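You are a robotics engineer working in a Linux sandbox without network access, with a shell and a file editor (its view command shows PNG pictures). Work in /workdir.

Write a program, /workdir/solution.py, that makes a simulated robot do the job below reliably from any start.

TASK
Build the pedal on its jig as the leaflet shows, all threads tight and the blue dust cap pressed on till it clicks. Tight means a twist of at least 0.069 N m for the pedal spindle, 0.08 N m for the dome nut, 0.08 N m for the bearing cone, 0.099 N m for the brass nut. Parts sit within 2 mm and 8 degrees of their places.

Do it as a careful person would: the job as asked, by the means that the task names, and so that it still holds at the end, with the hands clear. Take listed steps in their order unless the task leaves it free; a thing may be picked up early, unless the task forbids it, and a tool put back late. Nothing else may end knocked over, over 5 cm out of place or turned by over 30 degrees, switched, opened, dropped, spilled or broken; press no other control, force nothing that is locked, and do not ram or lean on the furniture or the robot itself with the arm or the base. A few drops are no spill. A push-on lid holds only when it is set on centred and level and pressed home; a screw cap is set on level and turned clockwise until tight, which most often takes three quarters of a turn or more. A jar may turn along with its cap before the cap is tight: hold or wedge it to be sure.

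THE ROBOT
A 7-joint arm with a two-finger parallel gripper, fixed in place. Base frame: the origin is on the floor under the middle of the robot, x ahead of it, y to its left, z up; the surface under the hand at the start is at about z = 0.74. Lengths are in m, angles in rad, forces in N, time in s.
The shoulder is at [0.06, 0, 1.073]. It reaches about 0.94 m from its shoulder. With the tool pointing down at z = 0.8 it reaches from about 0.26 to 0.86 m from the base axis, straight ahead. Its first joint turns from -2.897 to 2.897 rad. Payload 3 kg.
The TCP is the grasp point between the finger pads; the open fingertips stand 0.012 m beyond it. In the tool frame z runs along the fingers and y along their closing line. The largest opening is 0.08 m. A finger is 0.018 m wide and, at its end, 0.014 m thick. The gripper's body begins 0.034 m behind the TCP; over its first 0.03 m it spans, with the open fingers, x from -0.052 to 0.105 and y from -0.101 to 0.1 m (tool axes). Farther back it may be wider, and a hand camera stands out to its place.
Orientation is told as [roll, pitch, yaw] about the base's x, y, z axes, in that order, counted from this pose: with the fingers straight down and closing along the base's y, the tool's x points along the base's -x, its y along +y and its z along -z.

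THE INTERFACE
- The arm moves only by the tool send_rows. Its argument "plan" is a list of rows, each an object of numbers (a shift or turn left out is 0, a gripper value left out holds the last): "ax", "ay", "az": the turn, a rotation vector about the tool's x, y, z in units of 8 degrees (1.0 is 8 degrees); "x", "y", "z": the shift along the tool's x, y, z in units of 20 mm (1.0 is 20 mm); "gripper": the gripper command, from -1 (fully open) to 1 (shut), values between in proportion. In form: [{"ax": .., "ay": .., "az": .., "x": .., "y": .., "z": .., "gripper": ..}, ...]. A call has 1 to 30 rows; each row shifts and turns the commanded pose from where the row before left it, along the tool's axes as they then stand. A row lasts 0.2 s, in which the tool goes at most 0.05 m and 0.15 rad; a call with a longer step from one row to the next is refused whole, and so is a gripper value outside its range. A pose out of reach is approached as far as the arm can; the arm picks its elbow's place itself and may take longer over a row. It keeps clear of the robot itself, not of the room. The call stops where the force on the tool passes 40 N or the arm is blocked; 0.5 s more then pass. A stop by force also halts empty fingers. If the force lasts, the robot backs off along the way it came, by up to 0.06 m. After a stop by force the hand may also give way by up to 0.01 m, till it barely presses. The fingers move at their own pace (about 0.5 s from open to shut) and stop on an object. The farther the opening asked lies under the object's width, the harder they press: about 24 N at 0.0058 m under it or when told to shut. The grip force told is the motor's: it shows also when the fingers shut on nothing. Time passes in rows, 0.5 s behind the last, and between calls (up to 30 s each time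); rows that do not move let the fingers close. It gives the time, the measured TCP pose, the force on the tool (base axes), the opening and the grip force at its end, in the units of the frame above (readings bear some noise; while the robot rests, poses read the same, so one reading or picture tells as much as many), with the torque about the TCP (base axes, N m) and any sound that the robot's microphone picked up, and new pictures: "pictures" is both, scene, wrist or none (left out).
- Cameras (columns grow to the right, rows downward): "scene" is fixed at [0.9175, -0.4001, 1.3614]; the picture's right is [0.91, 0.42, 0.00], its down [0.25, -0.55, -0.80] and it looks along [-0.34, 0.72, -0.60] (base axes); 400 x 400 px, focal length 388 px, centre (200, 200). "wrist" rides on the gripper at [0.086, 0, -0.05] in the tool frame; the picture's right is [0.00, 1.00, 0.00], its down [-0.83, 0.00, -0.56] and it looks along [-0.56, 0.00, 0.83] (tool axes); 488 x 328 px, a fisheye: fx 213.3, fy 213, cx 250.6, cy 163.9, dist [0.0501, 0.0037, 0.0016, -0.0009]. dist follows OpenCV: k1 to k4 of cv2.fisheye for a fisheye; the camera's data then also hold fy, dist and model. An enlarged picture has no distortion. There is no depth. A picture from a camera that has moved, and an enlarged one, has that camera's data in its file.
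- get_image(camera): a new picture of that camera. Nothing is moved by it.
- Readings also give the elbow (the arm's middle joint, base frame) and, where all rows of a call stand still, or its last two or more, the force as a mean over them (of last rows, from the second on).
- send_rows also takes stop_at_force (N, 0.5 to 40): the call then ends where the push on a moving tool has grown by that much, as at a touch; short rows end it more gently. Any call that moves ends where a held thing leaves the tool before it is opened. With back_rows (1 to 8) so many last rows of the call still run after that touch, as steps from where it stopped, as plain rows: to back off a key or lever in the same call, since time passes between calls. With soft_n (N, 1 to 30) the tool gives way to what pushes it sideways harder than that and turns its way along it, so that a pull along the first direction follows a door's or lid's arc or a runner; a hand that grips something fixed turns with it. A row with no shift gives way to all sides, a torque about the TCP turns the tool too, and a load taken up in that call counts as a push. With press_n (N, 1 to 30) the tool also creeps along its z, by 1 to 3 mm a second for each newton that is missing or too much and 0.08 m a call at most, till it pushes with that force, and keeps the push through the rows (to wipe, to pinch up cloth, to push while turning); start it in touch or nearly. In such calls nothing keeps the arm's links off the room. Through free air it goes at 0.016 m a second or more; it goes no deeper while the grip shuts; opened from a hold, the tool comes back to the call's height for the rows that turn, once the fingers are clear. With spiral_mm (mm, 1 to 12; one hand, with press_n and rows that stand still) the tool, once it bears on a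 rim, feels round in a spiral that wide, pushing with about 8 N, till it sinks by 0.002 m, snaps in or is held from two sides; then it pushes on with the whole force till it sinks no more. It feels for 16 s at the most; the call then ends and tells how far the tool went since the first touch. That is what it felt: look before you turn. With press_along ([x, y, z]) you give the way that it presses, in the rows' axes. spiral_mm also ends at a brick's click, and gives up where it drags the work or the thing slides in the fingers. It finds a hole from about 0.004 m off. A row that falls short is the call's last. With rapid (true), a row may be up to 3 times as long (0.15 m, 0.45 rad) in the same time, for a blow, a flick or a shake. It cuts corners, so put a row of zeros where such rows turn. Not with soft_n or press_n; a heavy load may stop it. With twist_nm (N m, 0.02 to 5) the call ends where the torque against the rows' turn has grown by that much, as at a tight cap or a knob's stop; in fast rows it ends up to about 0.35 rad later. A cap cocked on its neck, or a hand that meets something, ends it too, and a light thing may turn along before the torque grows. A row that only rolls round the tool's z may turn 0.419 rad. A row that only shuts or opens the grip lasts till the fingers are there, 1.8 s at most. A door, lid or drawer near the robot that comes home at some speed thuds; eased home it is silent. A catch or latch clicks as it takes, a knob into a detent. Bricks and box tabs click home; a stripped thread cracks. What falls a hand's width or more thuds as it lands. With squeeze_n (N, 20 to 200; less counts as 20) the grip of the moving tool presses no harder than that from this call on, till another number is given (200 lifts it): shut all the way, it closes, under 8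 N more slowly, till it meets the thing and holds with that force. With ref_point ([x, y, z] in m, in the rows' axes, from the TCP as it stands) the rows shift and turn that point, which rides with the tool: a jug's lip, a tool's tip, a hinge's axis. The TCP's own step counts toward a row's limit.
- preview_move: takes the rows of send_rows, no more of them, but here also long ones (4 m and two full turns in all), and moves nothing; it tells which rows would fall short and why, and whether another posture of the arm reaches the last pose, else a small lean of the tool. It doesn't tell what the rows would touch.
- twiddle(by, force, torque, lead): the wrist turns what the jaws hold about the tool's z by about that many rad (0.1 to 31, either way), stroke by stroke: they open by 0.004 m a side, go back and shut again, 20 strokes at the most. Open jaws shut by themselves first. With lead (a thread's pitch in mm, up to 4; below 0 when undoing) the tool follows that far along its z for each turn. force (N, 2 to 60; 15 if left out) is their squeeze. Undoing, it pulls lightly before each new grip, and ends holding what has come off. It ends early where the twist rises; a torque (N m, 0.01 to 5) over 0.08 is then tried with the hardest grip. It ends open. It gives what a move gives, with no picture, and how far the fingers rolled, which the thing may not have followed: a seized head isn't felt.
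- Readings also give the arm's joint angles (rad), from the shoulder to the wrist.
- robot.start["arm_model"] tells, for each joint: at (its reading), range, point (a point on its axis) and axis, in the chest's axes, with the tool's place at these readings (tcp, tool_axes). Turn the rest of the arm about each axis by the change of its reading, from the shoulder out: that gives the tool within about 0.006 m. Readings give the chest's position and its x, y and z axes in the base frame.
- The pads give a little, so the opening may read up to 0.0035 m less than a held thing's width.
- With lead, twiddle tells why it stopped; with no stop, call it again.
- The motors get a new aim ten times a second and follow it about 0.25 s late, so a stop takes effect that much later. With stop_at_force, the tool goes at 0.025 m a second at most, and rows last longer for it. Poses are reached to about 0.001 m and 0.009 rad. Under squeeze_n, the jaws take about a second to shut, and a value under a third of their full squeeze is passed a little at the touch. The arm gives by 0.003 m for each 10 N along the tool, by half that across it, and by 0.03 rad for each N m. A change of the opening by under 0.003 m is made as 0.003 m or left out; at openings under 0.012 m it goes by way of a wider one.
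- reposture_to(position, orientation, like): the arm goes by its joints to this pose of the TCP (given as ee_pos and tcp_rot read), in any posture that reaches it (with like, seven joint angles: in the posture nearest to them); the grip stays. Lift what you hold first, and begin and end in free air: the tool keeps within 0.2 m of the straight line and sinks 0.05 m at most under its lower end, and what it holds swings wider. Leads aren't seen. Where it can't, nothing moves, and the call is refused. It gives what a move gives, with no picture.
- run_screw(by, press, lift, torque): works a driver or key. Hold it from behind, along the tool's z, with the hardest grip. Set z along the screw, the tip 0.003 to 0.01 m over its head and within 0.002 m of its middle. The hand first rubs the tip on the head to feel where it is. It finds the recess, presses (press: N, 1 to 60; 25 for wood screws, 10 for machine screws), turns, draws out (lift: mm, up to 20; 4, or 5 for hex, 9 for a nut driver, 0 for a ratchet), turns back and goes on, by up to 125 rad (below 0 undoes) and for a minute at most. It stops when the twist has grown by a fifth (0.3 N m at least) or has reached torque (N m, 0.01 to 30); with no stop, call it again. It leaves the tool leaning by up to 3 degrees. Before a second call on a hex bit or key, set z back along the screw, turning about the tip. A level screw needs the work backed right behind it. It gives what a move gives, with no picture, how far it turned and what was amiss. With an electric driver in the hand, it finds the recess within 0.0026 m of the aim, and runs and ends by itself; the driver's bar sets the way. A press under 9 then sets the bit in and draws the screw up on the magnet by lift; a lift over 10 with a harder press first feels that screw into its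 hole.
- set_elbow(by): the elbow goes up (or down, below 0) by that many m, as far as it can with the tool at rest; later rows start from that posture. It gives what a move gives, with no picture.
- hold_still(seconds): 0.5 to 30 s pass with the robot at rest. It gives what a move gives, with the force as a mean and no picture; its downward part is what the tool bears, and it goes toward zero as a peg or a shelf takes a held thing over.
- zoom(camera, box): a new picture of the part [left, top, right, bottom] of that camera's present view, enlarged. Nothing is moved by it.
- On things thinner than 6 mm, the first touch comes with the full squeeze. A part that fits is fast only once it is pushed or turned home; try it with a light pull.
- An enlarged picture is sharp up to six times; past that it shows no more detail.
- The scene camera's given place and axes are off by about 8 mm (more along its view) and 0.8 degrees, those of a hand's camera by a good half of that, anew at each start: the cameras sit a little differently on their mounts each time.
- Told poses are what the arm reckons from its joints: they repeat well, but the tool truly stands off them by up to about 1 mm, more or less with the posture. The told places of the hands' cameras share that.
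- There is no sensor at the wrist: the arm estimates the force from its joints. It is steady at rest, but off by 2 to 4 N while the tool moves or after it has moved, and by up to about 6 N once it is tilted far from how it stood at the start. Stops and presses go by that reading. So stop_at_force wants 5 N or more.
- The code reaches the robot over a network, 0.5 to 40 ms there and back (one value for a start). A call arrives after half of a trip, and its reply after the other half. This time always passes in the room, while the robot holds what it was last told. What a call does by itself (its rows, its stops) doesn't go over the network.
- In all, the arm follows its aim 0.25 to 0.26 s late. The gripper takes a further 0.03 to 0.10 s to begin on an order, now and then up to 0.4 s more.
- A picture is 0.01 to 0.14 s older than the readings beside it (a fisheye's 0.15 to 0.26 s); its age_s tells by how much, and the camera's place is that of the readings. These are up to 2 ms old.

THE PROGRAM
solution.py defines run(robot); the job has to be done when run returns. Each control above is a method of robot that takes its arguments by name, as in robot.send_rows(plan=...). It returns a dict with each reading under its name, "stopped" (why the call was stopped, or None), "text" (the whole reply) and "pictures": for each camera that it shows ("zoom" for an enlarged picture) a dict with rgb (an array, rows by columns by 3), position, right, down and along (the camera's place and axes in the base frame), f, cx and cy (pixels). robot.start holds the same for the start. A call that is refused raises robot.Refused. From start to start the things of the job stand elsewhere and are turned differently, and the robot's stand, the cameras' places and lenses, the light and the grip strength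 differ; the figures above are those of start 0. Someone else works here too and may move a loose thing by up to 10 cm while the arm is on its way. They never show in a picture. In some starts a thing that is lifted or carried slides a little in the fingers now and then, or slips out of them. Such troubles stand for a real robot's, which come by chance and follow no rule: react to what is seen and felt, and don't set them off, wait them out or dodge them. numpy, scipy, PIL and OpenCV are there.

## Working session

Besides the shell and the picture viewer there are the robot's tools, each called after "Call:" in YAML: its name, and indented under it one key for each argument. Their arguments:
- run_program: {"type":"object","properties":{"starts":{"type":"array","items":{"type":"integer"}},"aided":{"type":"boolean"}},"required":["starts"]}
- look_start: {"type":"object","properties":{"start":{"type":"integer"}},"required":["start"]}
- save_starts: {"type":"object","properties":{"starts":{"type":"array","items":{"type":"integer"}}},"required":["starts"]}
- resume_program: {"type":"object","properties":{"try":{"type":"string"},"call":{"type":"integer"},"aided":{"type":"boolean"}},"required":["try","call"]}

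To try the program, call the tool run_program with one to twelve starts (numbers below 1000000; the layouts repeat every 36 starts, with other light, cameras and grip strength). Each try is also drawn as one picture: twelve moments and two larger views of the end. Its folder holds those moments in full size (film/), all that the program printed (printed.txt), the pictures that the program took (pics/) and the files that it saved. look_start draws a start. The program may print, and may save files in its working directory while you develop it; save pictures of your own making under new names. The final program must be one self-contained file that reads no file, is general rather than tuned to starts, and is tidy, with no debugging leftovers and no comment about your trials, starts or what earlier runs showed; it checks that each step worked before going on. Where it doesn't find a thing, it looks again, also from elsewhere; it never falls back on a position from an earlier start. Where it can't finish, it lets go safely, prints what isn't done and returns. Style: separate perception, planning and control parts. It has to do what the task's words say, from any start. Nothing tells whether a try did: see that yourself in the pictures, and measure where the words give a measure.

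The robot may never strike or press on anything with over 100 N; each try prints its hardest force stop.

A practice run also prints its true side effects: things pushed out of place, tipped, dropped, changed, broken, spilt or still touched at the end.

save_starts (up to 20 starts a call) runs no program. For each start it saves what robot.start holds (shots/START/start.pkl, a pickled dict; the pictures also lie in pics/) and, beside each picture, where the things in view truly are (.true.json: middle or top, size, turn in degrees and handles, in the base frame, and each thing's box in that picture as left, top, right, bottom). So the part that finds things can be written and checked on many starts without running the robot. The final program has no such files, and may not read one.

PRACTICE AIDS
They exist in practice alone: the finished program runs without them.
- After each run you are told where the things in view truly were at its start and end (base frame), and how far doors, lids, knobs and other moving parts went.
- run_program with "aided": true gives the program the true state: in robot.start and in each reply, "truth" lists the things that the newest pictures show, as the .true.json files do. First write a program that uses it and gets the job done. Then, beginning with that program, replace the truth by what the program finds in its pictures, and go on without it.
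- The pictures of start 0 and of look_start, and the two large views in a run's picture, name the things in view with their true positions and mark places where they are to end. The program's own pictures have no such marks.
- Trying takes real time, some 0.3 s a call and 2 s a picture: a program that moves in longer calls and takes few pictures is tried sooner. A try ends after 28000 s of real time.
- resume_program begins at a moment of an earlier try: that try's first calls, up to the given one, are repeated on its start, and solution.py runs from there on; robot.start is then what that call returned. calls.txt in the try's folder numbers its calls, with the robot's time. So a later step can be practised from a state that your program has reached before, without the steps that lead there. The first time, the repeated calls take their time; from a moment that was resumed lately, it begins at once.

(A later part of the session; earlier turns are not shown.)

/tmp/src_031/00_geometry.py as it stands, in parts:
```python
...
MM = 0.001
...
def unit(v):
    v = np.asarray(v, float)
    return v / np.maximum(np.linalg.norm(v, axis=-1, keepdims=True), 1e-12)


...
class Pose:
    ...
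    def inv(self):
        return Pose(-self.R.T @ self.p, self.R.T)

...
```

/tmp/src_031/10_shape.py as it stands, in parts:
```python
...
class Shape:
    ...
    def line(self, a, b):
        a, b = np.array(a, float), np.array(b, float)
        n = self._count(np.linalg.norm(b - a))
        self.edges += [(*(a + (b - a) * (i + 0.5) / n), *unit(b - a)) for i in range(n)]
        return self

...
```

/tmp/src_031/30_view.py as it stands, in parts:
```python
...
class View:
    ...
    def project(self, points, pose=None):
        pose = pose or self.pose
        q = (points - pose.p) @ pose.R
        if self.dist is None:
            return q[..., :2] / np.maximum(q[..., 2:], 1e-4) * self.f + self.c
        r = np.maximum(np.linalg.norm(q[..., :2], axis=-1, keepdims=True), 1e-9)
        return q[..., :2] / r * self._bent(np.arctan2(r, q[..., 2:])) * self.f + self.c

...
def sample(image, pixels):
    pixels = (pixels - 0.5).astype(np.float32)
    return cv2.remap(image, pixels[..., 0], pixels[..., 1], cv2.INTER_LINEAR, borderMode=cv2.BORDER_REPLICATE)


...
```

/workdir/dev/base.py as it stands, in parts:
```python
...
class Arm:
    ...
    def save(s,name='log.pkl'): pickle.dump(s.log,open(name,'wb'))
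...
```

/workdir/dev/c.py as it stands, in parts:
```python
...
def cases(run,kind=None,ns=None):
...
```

View /workdir/m.png

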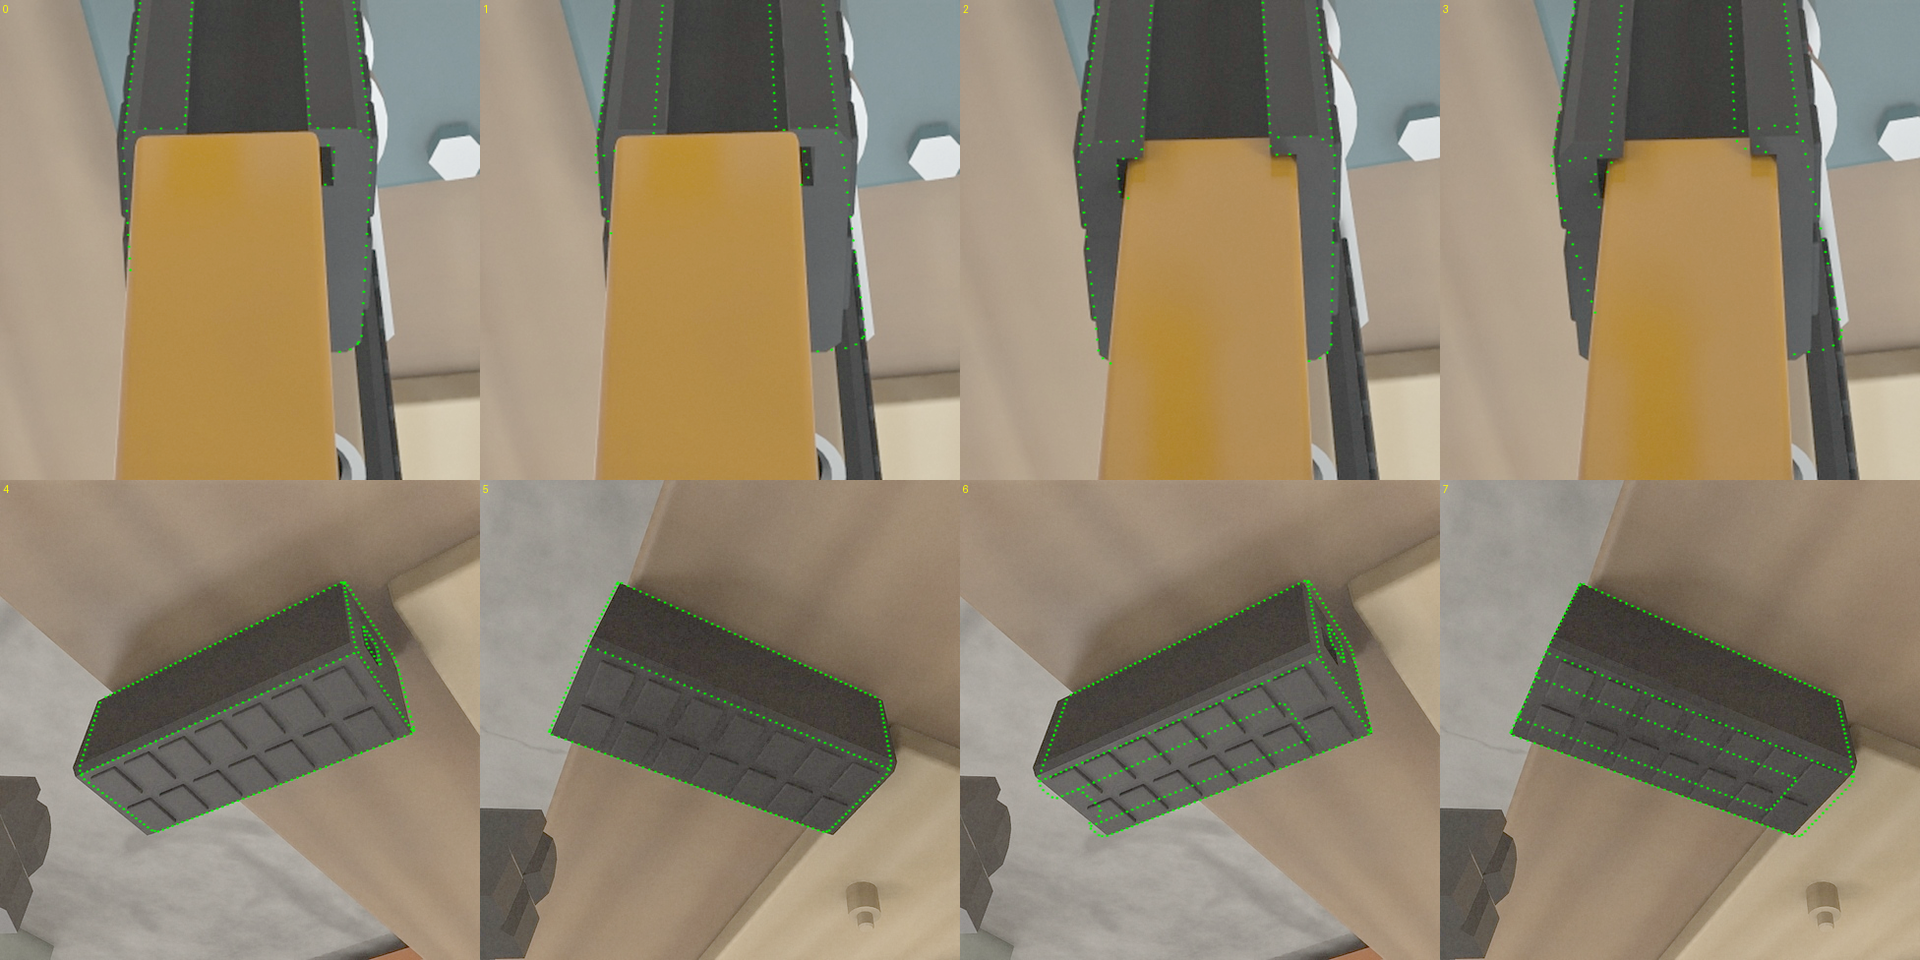

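```bash
cd /workdir/dev; cat > q11.py <<'E'
from c import *
from mont import mont
ims=[]
def rect_(v,p,y):
    xs=np.arange(-14,21,0.1); zs=np.arange(-3,73,0.1)
    P=np.stack(np.broadcast_arrays(xs[:,None],y,zs[None,:]),-1)*MM
    im=sample(v.rgb,v.project(p(P.reshape(-1,3)))).reshape(len(xs),len(zs),3).astype(float).mean(2)
    m=np.median(im[60:280,60:700]); im=np.clip((im/m-0.5)*255,0,255).astype(np.uint8); im=np.dstack([im]*3).copy()
    for z in range(0,71,5): cv2.line(im,(30+z*10,0),(30+z*10,14 if z%10==0 else 7),(255,0,0),1)
    for x in range(-10,21,5): cv2.line(im,(0,140+x*10),(14 if x%10==0 else 7,140+x*10),(255,0,0),1)
    return im
c=next(cases('032_start45','confirm',[7])); p=c['out']; sg=np.sign(p.R[2,1])
for v in c['views']: ims.append(rect_(v,p,12.8*sg))
n=0
for r in ('032_start75','032_start73','032_start84'):
  for c in cases(r,'confirm'):
    if c['part'].name=='block' and n<3:
        p=c['out']
        for v in c['views']:
            d=unit(p.inv()(v.pose.p)-c['part'].shape.centre)
            if abs(d[1])>0.55 and n<3: ims.append(rect_(v,p,12.8*np.sign(d[1]))); n+=1; print(r,c['n'],d)
from PIL import Image
while len(ims)%2: ims.append(ims[0]*0)
Image.fromarray(np.vstack([np.hstack(ims[i:i+2]) for i in range(0,len(ims),2)])).save('/workdir/m.png')
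E
python3 q11.py; sed -n 1,164p ../src/10_shape.py; grep -n "def visible_contour" -A22 ../src/30_view.py; grep -h -A8 '"rubber block' ../shots/9/pics/*scene.true.json | head -20 | tr -d ' \n'
```

```text
# ----------------------------------------------------------------------------------------------
# Models
# ----------------------------------------------------------------------------------------------

class Shape:
    """A solid made of convex pieces, with the edges that a camera can see on it.

    It is built in millimetres and kept in metres.
    """

    SIDES = 12

    def __init__(self, spacing=1.5):
        self.spacing = spacing
        self.pieces = []    # corner points and bounding planes of each convex piece
        self.edges = []     # point and tangent of each sample on a sharp edge
        self.limbs = []     # centre, radius, slope of each sample on a round surface's outline

    def _count(self, length):
        return max(1, int(length / self.spacing + 0.63))

    def line(self, a, b):
        a, b = np.array(a, float), np.array(b, float)
        n = self._count(np.linalg.norm(b - a))
        self.edges += [(*(a + (b - a) * (i + 0.5) / n), *unit(b - a)) for i in range(n)]
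        return self

    def outline(self, polygon, z):
        for a, b in zip(polygon, [*polygon[1:], polygon[0]]):
            self.line((*a, z), (*b, z))
        return self

    def circle(self, r, z, at=(0, 0), span=(0, 360)):
        n = max(8, self._count(r * (span[1] - span[0]) * DEG))
        for t in (span[0] + (span[1] - span[0]) * (np.arange(n) + 0.5) / n) * DEG:
            c, s = math.cos(t), math.sin(t)
            self.edges.append((at[0] + r * c, at[1] + r * s, z, -s, c, 0))
        return self

    def solid(self, lower, z0, upper, z1):
        """A convex piece between two anticlockwise polygons."""
        a = np.array([(*q, z0) for q in lower], float)
        b = np.array([(*q, z1) for q in upper], float)
        normals = unit(np.cross(np.roll(a, -1, 0) - a + np.roll(b, -1, 0) - b, b - a))
        planes = [(*n, n @ q) for n, q in zip(normals, a)] + [(0, 0, -1, -z0), (0, 0, 1, z1)]
        self.pieces.append((np.vstack([a, b]), np.array(planes)))
        return self

    def prism(self, polygon, z0, z1, lower=True, upper=True, sides=True):
        self.solid(polygon, z0, polygon, z1)
        for wanted, z in ((lower, z0), (upper, z1)):
            if wanted:
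                self.outline(polygon, z)
        if sides:
            for q in polygon:
                self.line((*q, z0), (*q, z1))
        return self

    def lathe(self, profile, at=(0, 0), rims=None):
        """A round solid from (radius, height) pairs; `rims` lists those that show as edges."""
        for (r0, z0), (r1, z1) in zip(profile, profile[1:]):
            if z1 > z0:
                self.solid(ngon(self.SIDES, r0, at), z0, ngon(self.SIDES, r1, at), z1)
                n = self._count(z1 - z0)
                self.limbs += [(*at, z0 + t * (z1 - z0), r0 + t * (r1 - r0), (r1 - r0) / (z1 - z0))
                               for t in (np.arange(n) + 0.5) / n]
        for i in range(len(profile)) if rims is None else rims:
            self.circle(*profile[i], at)
        return self

    def done(self, halo=-0.06):
        """Ends the building. The solid hides what lies within `halo` of it."""
        self.edges = np.array(self.edges, float).reshape(-1, 6) * [MM, MM, MM, 1, 1, 1]
        self.limbs = np.array(self.limbs, float).reshape(-1, 5) * [MM, MM, MM, MM, 1]
        self.corners = [corners * MM for corners, _ in self.pieces]
        most = max(len(planes) for _, planes in self.pieces)
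        self.planes = np.array([np.resize(planes, (most, 4)) for _, planes in self.pieces]) * [1, 1, 1, MM]
        points = np.vstack(self.corners + [self.edges[:, :3]])
        self.hull = points[ConvexHull(points).vertices]
        self.sample = self.hull[::1 + len(self.hull) // 24]
        self.low, self.high = points.min(0), points.max(0)
        self.centre = (self.low + self.high) / 2
        self.radius = np.linalg.norm(self.hull - self.centre, axis=1).max()
        self.halo = halo * MM
        return self

    def skin(self):
        """Points spread over the solid's surface."""
        gap = max(2.5 * MM, self.radius / 25)
        points = []
        for corners in self.corners:
            lower, upper = np.split(corners, 2)
            rings = [lower + t * (upper - lower) for t in steps(np.abs(upper - lower).max(), gap)]
            middle = upper.mean(0)
            rings += [middle + t * (upper - middle) for t in steps(np.abs(upper - middle).max(), 1.6 * gap)]
            for ring in rings:
                points += [a + np.outer(steps(np.linalg.norm(b - a), gap)[1:], b - a)
                           for a, b in zip(ring, np.roll(ring, -1, 0))]
        points = np.vstack(points)
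        return points[np.unique(np.round(points / (0.6 * gap)), axis=0, return_index=True)[1]]

    def core(self):
        """Points spread evenly through the solid."""
        points = np.random.default_rng(0).uniform(self.low, self.high, (1500, 3))
        return points[self.distance(points) < 0][:60]

    def contour(self, eye):
        """Points and tangents of all edges and outlines, for an eye in the shape's frame."""
        points, tangents = [self.edges[:, :3]], [self.edges[:, 3:]]
        centre, r, slope = self.limbs[:, :3], self.limbs[:, 3], self.limbs[:, 4]
        to_eye = eye - centre
        cosine = (r + slope * to_eye[:, 2]) / np.maximum(np.hypot(to_eye[:, 0], to_eye[:, 1]), 1e-9)
        ok = np.abs(cosine) < 0.97
        for side in (1, -1):
            t = np.arctan2(to_eye[ok, 1], to_eye[ok, 0]) + side * np.arccos(cosine[ok])
            out = np.stack([np.cos(t), np.sin(t), 0 * t], 1)
            points.append(centre[ok] + r[ok, None] * out)
            tangents.append(unit(slope[ok, None] * out + Z))
        return np.vstack(points), np.vstack(tangents)

    def hides(self, points, eye):
        """Which of the points (shape's frame) the solid hides from the eye."""
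        normals, offsets = self.planes[..., :3].reshape(-1, 3), self.planes[..., 3].ravel() + self.halo
        start = (points @ normals.T - offsets).reshape(len(points), *self.planes.shape[:2])
        end = (normals @ eye - offsets).reshape(self.planes.shape[:2])
        with np.errstate(divide='ignore', invalid='ignore'):
            t = start / (start - end)
        enters = np.where(start > 0, np.where(end > 0, np.inf, t), 0).max(2)
        leaves = np.where((start <= 0) & (end > 0), t, 1).min(2)
        return (enters < leaves).any(1)

    def distance(self, points):
        """A lower bound of each point's distance to the solid; below 0 inside it."""
        heights = points @ self.planes[..., :3].reshape(-1, 3).T - self.planes[..., 3].ravel()
        return heights.reshape(len(points), *self.planes.shape[:2]).max(2).min(1)


def steps(length, gap):
    """Even shares from 0 to 1 of a length, at most `gap` apart."""
    return np.linspace(0, 1, 1 + max(1, math.ceil(length / gap - 1e-9)))


def ngon(n, r, at=(0, 0), start=0.0):
    angles = start * DEG + 2 * math.pi * np.arange(n) / n
    return [(at[0] + r * math.cos(t), at[1] + r * math.sin(t)) for t in angles]


def hexagon(flats, at=(0, 0), start=30.0):
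    return ngon(6, flats / math.sqrt(3), at, start)


def rect(x0, x1, y0, y1, cut=0.0):
    if not cut:
        return [(x0, y0), (x1, y0), (x1, y1), (x0, y1)]
    return [(x0, y0 + cut), (x0 + cut, y0), (x1 - cut, y0), (x1, y0 + cut),
            (x1, y1 - cut), (x1 - cut, y1), (x0 + cut, y1), (x0, y1 - cut)]


def box(w, d, at=(0, 0), cut=0.0):
    return rect(at[0] - w / 2, at[0] + w / 2, at[1] - d / 2, at[1] + d / 2, cut)


136:def visible_contour(view, shape, pose, others=(), most=500):
137-    """Points and tangents (shape's frame) of the shape's edges that show in the view."""
138-    eye = pose.inv()(view.pose.p)
139-    points, tangents = shape.contour(eye)
140-    keep = np.flatnonzero(view.inside(view.project(pose(points))))
141-    keep = keep[::1 + len(keep) // (2 * most)]
142-    keep = keep[~shape.hides(points[keep], eye)]
143-    keep = keep[~view.hidden(pose(points[keep]), others)]
144-    return points[keep], tangents[keep]
145-
146-
147-def image_normals(view, points, tangents):
148-    pixels = view.project(points)
149-    run = unit(view.project(points + 1e-4 * tangents) - pixels)
150-    return pixels, np.stack([-run[:, 1], run[:, 0]], 1)
151-
152-
153-def find_edges(view, pixels, normals, reach):
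154-    """Offset along each normal to the best edge within `reach` pixels, and that edge's strength."""
155-    step = max(0.5, reach / 14)
156-    offsets = np.arange(-round(reach / step) - 3, round(reach / step) + 4) * step
157-    lines = pixels[:, None] + offsets[None, :, None] * normals[:, None]
158-    run = np.stack([normals[:, 1], -normals[:, 0]], 1)[:, None]
{"time_s":0.0,"things":[{"name":"redsealring","centre":[0.286,0.471,0.766],"size":[0.028,0.028,0.005],"yaw":-54.0,"tilt":0,"foot_top_z":[0.764,0.769],"box":[117,343,137,361]},{"name":"ballcage","centre":[0.321,0.423,0.764],"size":[0.022,0.021,0.004],"yaw":-54.0,"tilt":0,"foot_top_z":[0.762,0.766],"box":[152,326,167,338]},{"name":"ballcage","centre":[0.357,0.374,0.764],"size":[0.022,0.021,0.004],"yaw":-54.0,"tilt":0,"foot_top_z":[0.762,0.766],"box":[182,307,196,318]},{"name":"rodplate","centre":[0.411,0.489,0.8],"size":[0.095,0.034,0.086],"yaw":-54.0,"tilt":0,"foot_top_z":[0.757,0.843],"box":[90,248,145,312]},{"name":"pedalbarrel","centre":[0.487,0.495,0.785],"size":[0.017,0.016,0.07],"yaw":-54.0,"tilt":0,"foot_top_z":[0.75,0.82],"box":[108,237,122,274]},{"name":"rubberblock","centre":[0.476,0.266,0.775],"size":[0.029,0.026,0.07],"yaw":-22.0,"tilt":0,"foot_top_z":[0.74,0.81],"box":[234,234,252,276]},{"name":"amberreflector","centre":[0.655,0.248,0.779],"size":[0.004,0.016,0.058],"yaw":-47.0,"tilt":0,"foot_top_z":[0.75,0.808],"box":[233,187,241,207]},{"name":"rubberblock","centre":[0.507,0.14,0.753],"size":[0.029,0.026,0.07],"yaw":-49.0,"tilt":90,"foot_top_z":[0.74,0.766],"box":[285,235,326,266]},{"name":"amberreflector","centre":[0.694,0.206,0.779],"size":[0.004,0.016,0.058],"yaw":-47.0,"tilt":0,"foot_top_z":[0.75,0.808],"box":[249,176,257,196]},{"name":"cupplate","centre":[0.363,0.453,0.767],"size":[0.095,0.034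,0.006],"yaw":-54.0,"tilt":0,"foot_top_z":[0.764,0.77],"box":[110,295,167,333]},{"name":"conewasher","centre":[0.651,0.164,0.763],"size":[0.018,0.017,0.002],"yaw":-47.0,"tilt":0,"foot_top_z":[0.762,0.764],"box":[271,202,280,207]},{"name":"pedalspindle","centre":[0.436,0.563,0.816],"size":[0.026,0.025,0.129],"yaw":-54.0,"tilt":0,"foot_top_z":[0.752,0.881],"box":[62,230,82,290]},{"name":"domenut","centre":[0.462,0.337,0.746],"size":[0.011,0.013,0.013],"yaw":36.0,"tilt":0,"foot_top_z":[0.74,0.753],"box":[201,272,208,280]},{"name":"domenut","centre":[0.589,0.418,0.746],"size":[0.011,0.013,0.013],"yaw":-115.0,"tilt":0,"foot_top_z":[0.74,0.753],"box":[155,232,161,240]},{"name":"bearingcone","centre":[0.611,0.206,0.766],"size":[0.02,0.019,0.012],"yaw":-47.0,"tilt":0,"foot_top_z":[0.76,0.772],"box":[255,210,265,219]},{"name":"brassnut","centre":[0.691,0.122,0.763],"size":[0.013,0.015,0.007],"yaw":-47.0,"tilt":0,"foot_top_z":[0.76,0.767],"box":[287,190,293,197]}]}Traceback (most recent call last):
  File "/workdir/dev/q11.py", line 13, in <module>
    for v in c['views']: ims.append(rect_(v,p,12.8*sg))
                                    ~~~~~^^^^^^^^^^^^^
  File "/workdir/dev/q11.py", line 7, in rect_
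    im=sample(v.rgb,v.project(p(P.reshape(-1,3)))).reshape(len(xs),len(zs),3).astype(float).mean(2)
       ~~~~~~^^^^^^^^^^^^^^^^^^^^^^^^^^^^^^^^^^^^^
  File "/workdir/src/30_view.py", line 133, in sample
    return cv2.remap(image, pixels[..., 0], pixels[..., 1], cv2.INTER_LINEAR, borderMode=cv2.BORDER_REPLICATE)
           ~~~~~~~~~^^^^^^^^^^^^^^^^^^^^^^^^^^^^^^^^^^^^^^^^^^^^^^^^^^^^^^^^^^^^^^^^^^^^^^^^^^^^^^^^^^^^^^^^^^
cv2.error: OpenCV(4.12.0) /io/opencv/modules/imgproc/src/imgwarp.cpp:1713: error: (-215:Assertion failed) dst.cols < SHRT_MAX && dst.rows < SHRT_MAX && src.cols < SHRT_MAX && src.rows < SHRT_MAX in function 'remap'
```

View /workdir/m.png

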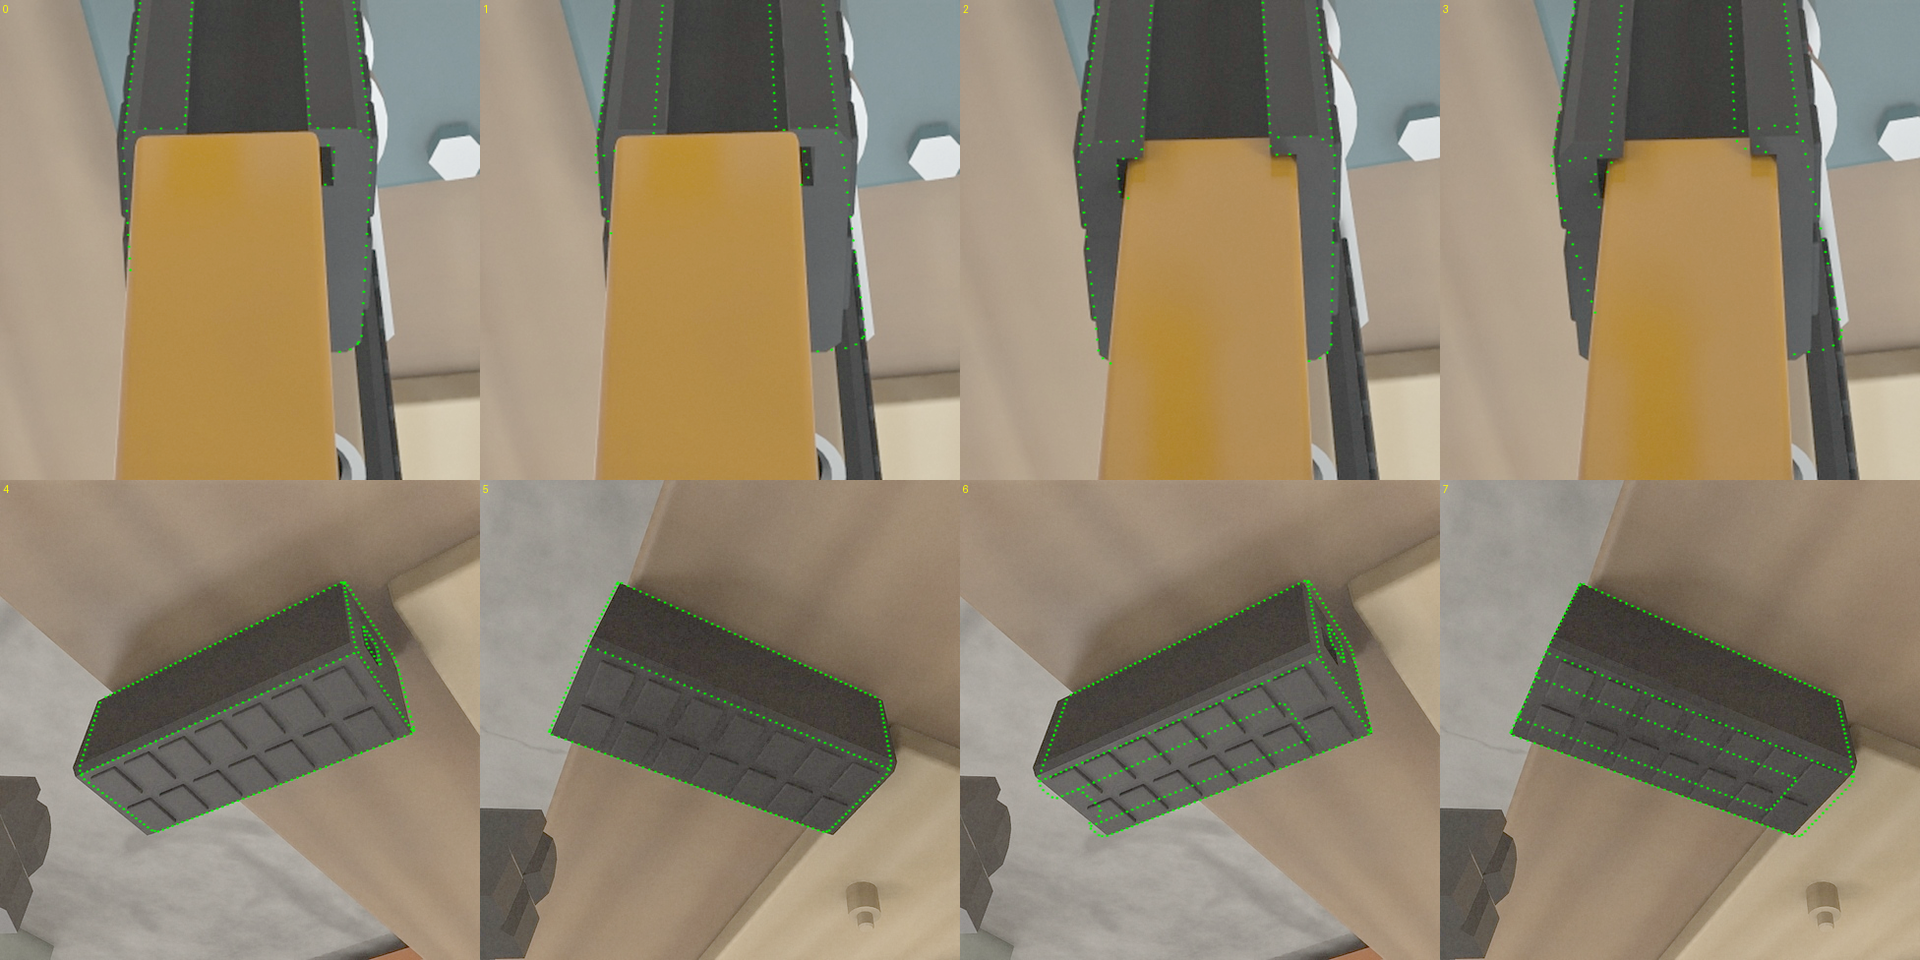

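```bash
cd /workdir/dev; sed -i 's/v.project(p(P.reshape(-1,3)))).reshape(len(xs),len(zs),3)/v.project(p(P.reshape(-1,3))).reshape(len(xs),len(zs),2))/' q11.py; rm ../m.png; python3 q11.py 2>&1 | tail -5
```

```text
032_start75 42 [-0.013  0.63   0.777]
032_start73 41 [0.007 0.633 0.774]
032_start84 3 [-0.012 -0.631  0.776]
```

View /workdir/m.png

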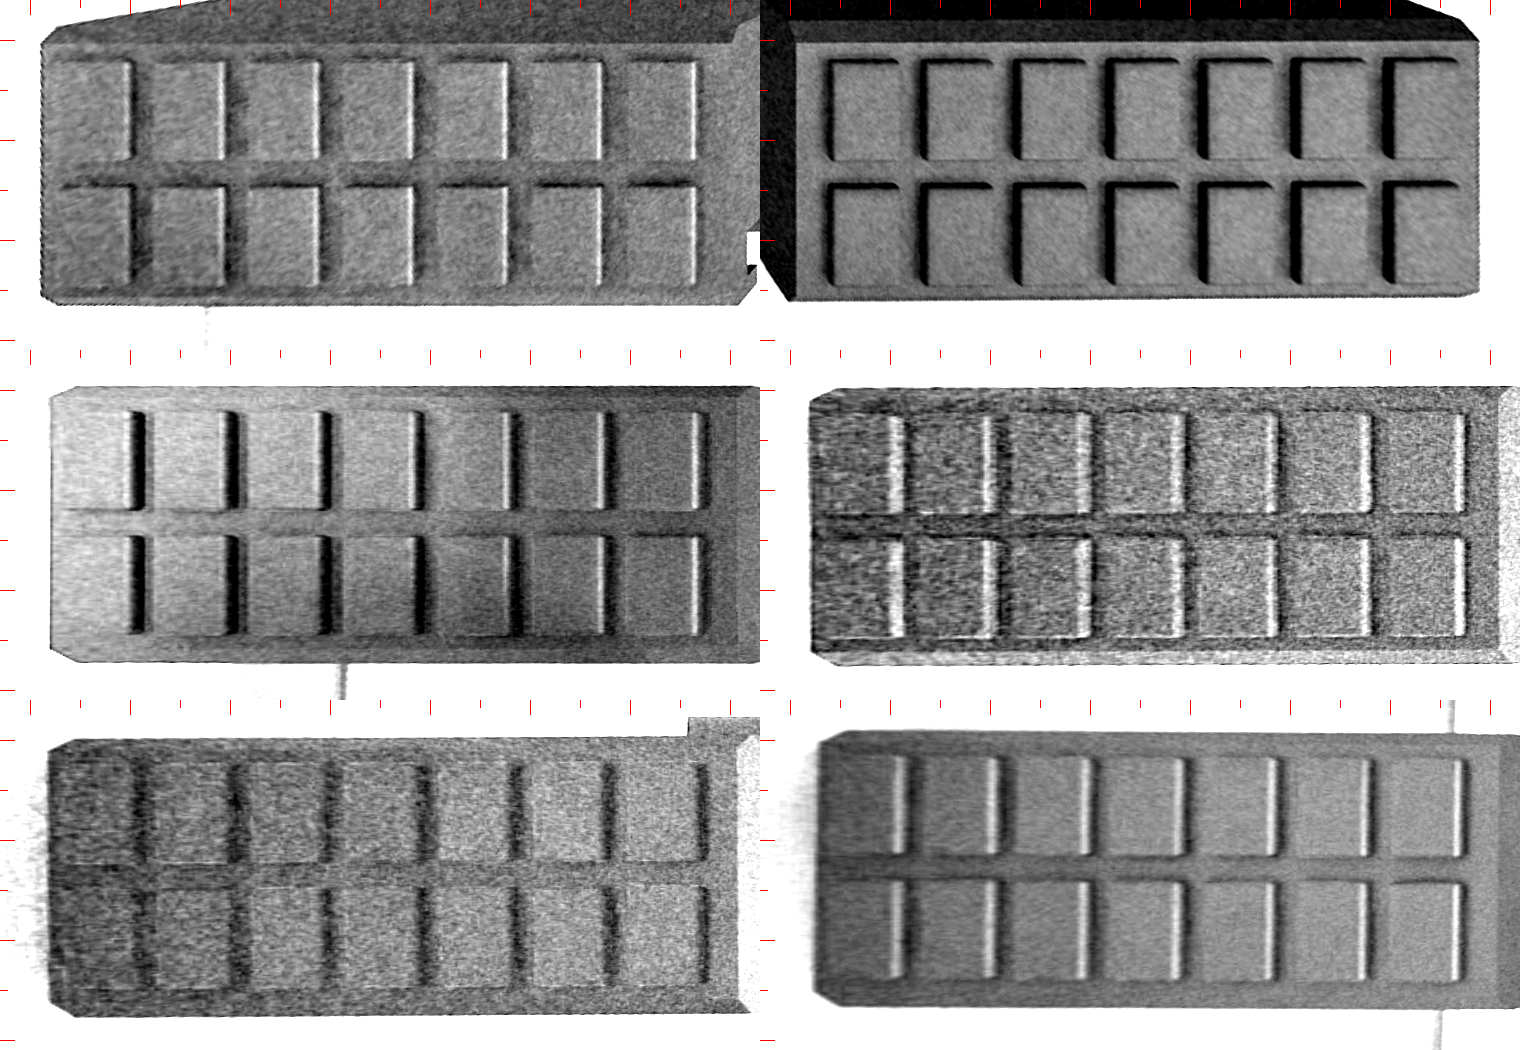

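```bash
cd /workdir && wc -l src/*.py && ls dev runs | head -120
```

```text
   110 src/00_geometry.py
   164 src/10_shape.py
   141 src/12_models.py
    94 src/14_kinds.py
    62 src/16_steps.py
   128 src/20_world.py
   174 src/30_view.py
   240 src/32_fit.py
   147 src/34_search.py
   165 src/36_bench.py
   102 src/38_close.py
    97 src/40_kin.py
    92 src/42_space.py
   410 src/44_grasp.py
   137 src/60_arm.py
    95 src/62_hand.py
   182 src/64_scout.py
   295 src/66_build.py
  2835 total
dev:
__pycache__
a1.py
base.py
c.py
c1.py
c2.py
c3.py
c4.py
cal17.pkl
cal53.pkl
dimfit.py
e1.py
e2.py
e3.py
e4.py
e5.py
e6.py
e7.py
e8.py
ed.py
fit1.py
fit10.py
fit2.py
fit3.py
fit4.py
fit5.py
fit6.py
fit7.py
fit8.py
fit9.py
l.sh
lg.sh
lib.py
m1.py
m2.py
m3.py
mk.sh
mont.py
p.py
p1.py
p_jig.pkl
p_jig2.pkl
q1.py
q10.py
q11.py
q2.py
q3.py
q4.py
q5.py
q6.py
q7.py
q8.py
q9.py
s1.py
s2.py
s3.py
s4.py
s5.py
s6.py
t1.py
t2.py
t3.py
t4.py
t5.py
t6.py
t7.py
t_reach.py
tr.py
trace.py
v17.py
views17.pkl
x.py

runs:
002_start0
003_start0
004_start0
005_start17
006_start17
007_start17
008_start1
008_start10
008_start17
008_start9
009_start17
010_start17
011_start17
012_start17
013_start17
014_start17
016_start53
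017_start53
018_start53
019_start53
020_start53
021_start53
022_start0
022_start7
023_start0
023_start1
023_start10
023_start11
023_start13
023_start3
023_start4
023_start5
023_start6
023_start7
023_start8
023_start9
024_start53
025_start0
025_start1
025_start12
025_start14
025_start18
025_start19
025_start2
025_start3
```

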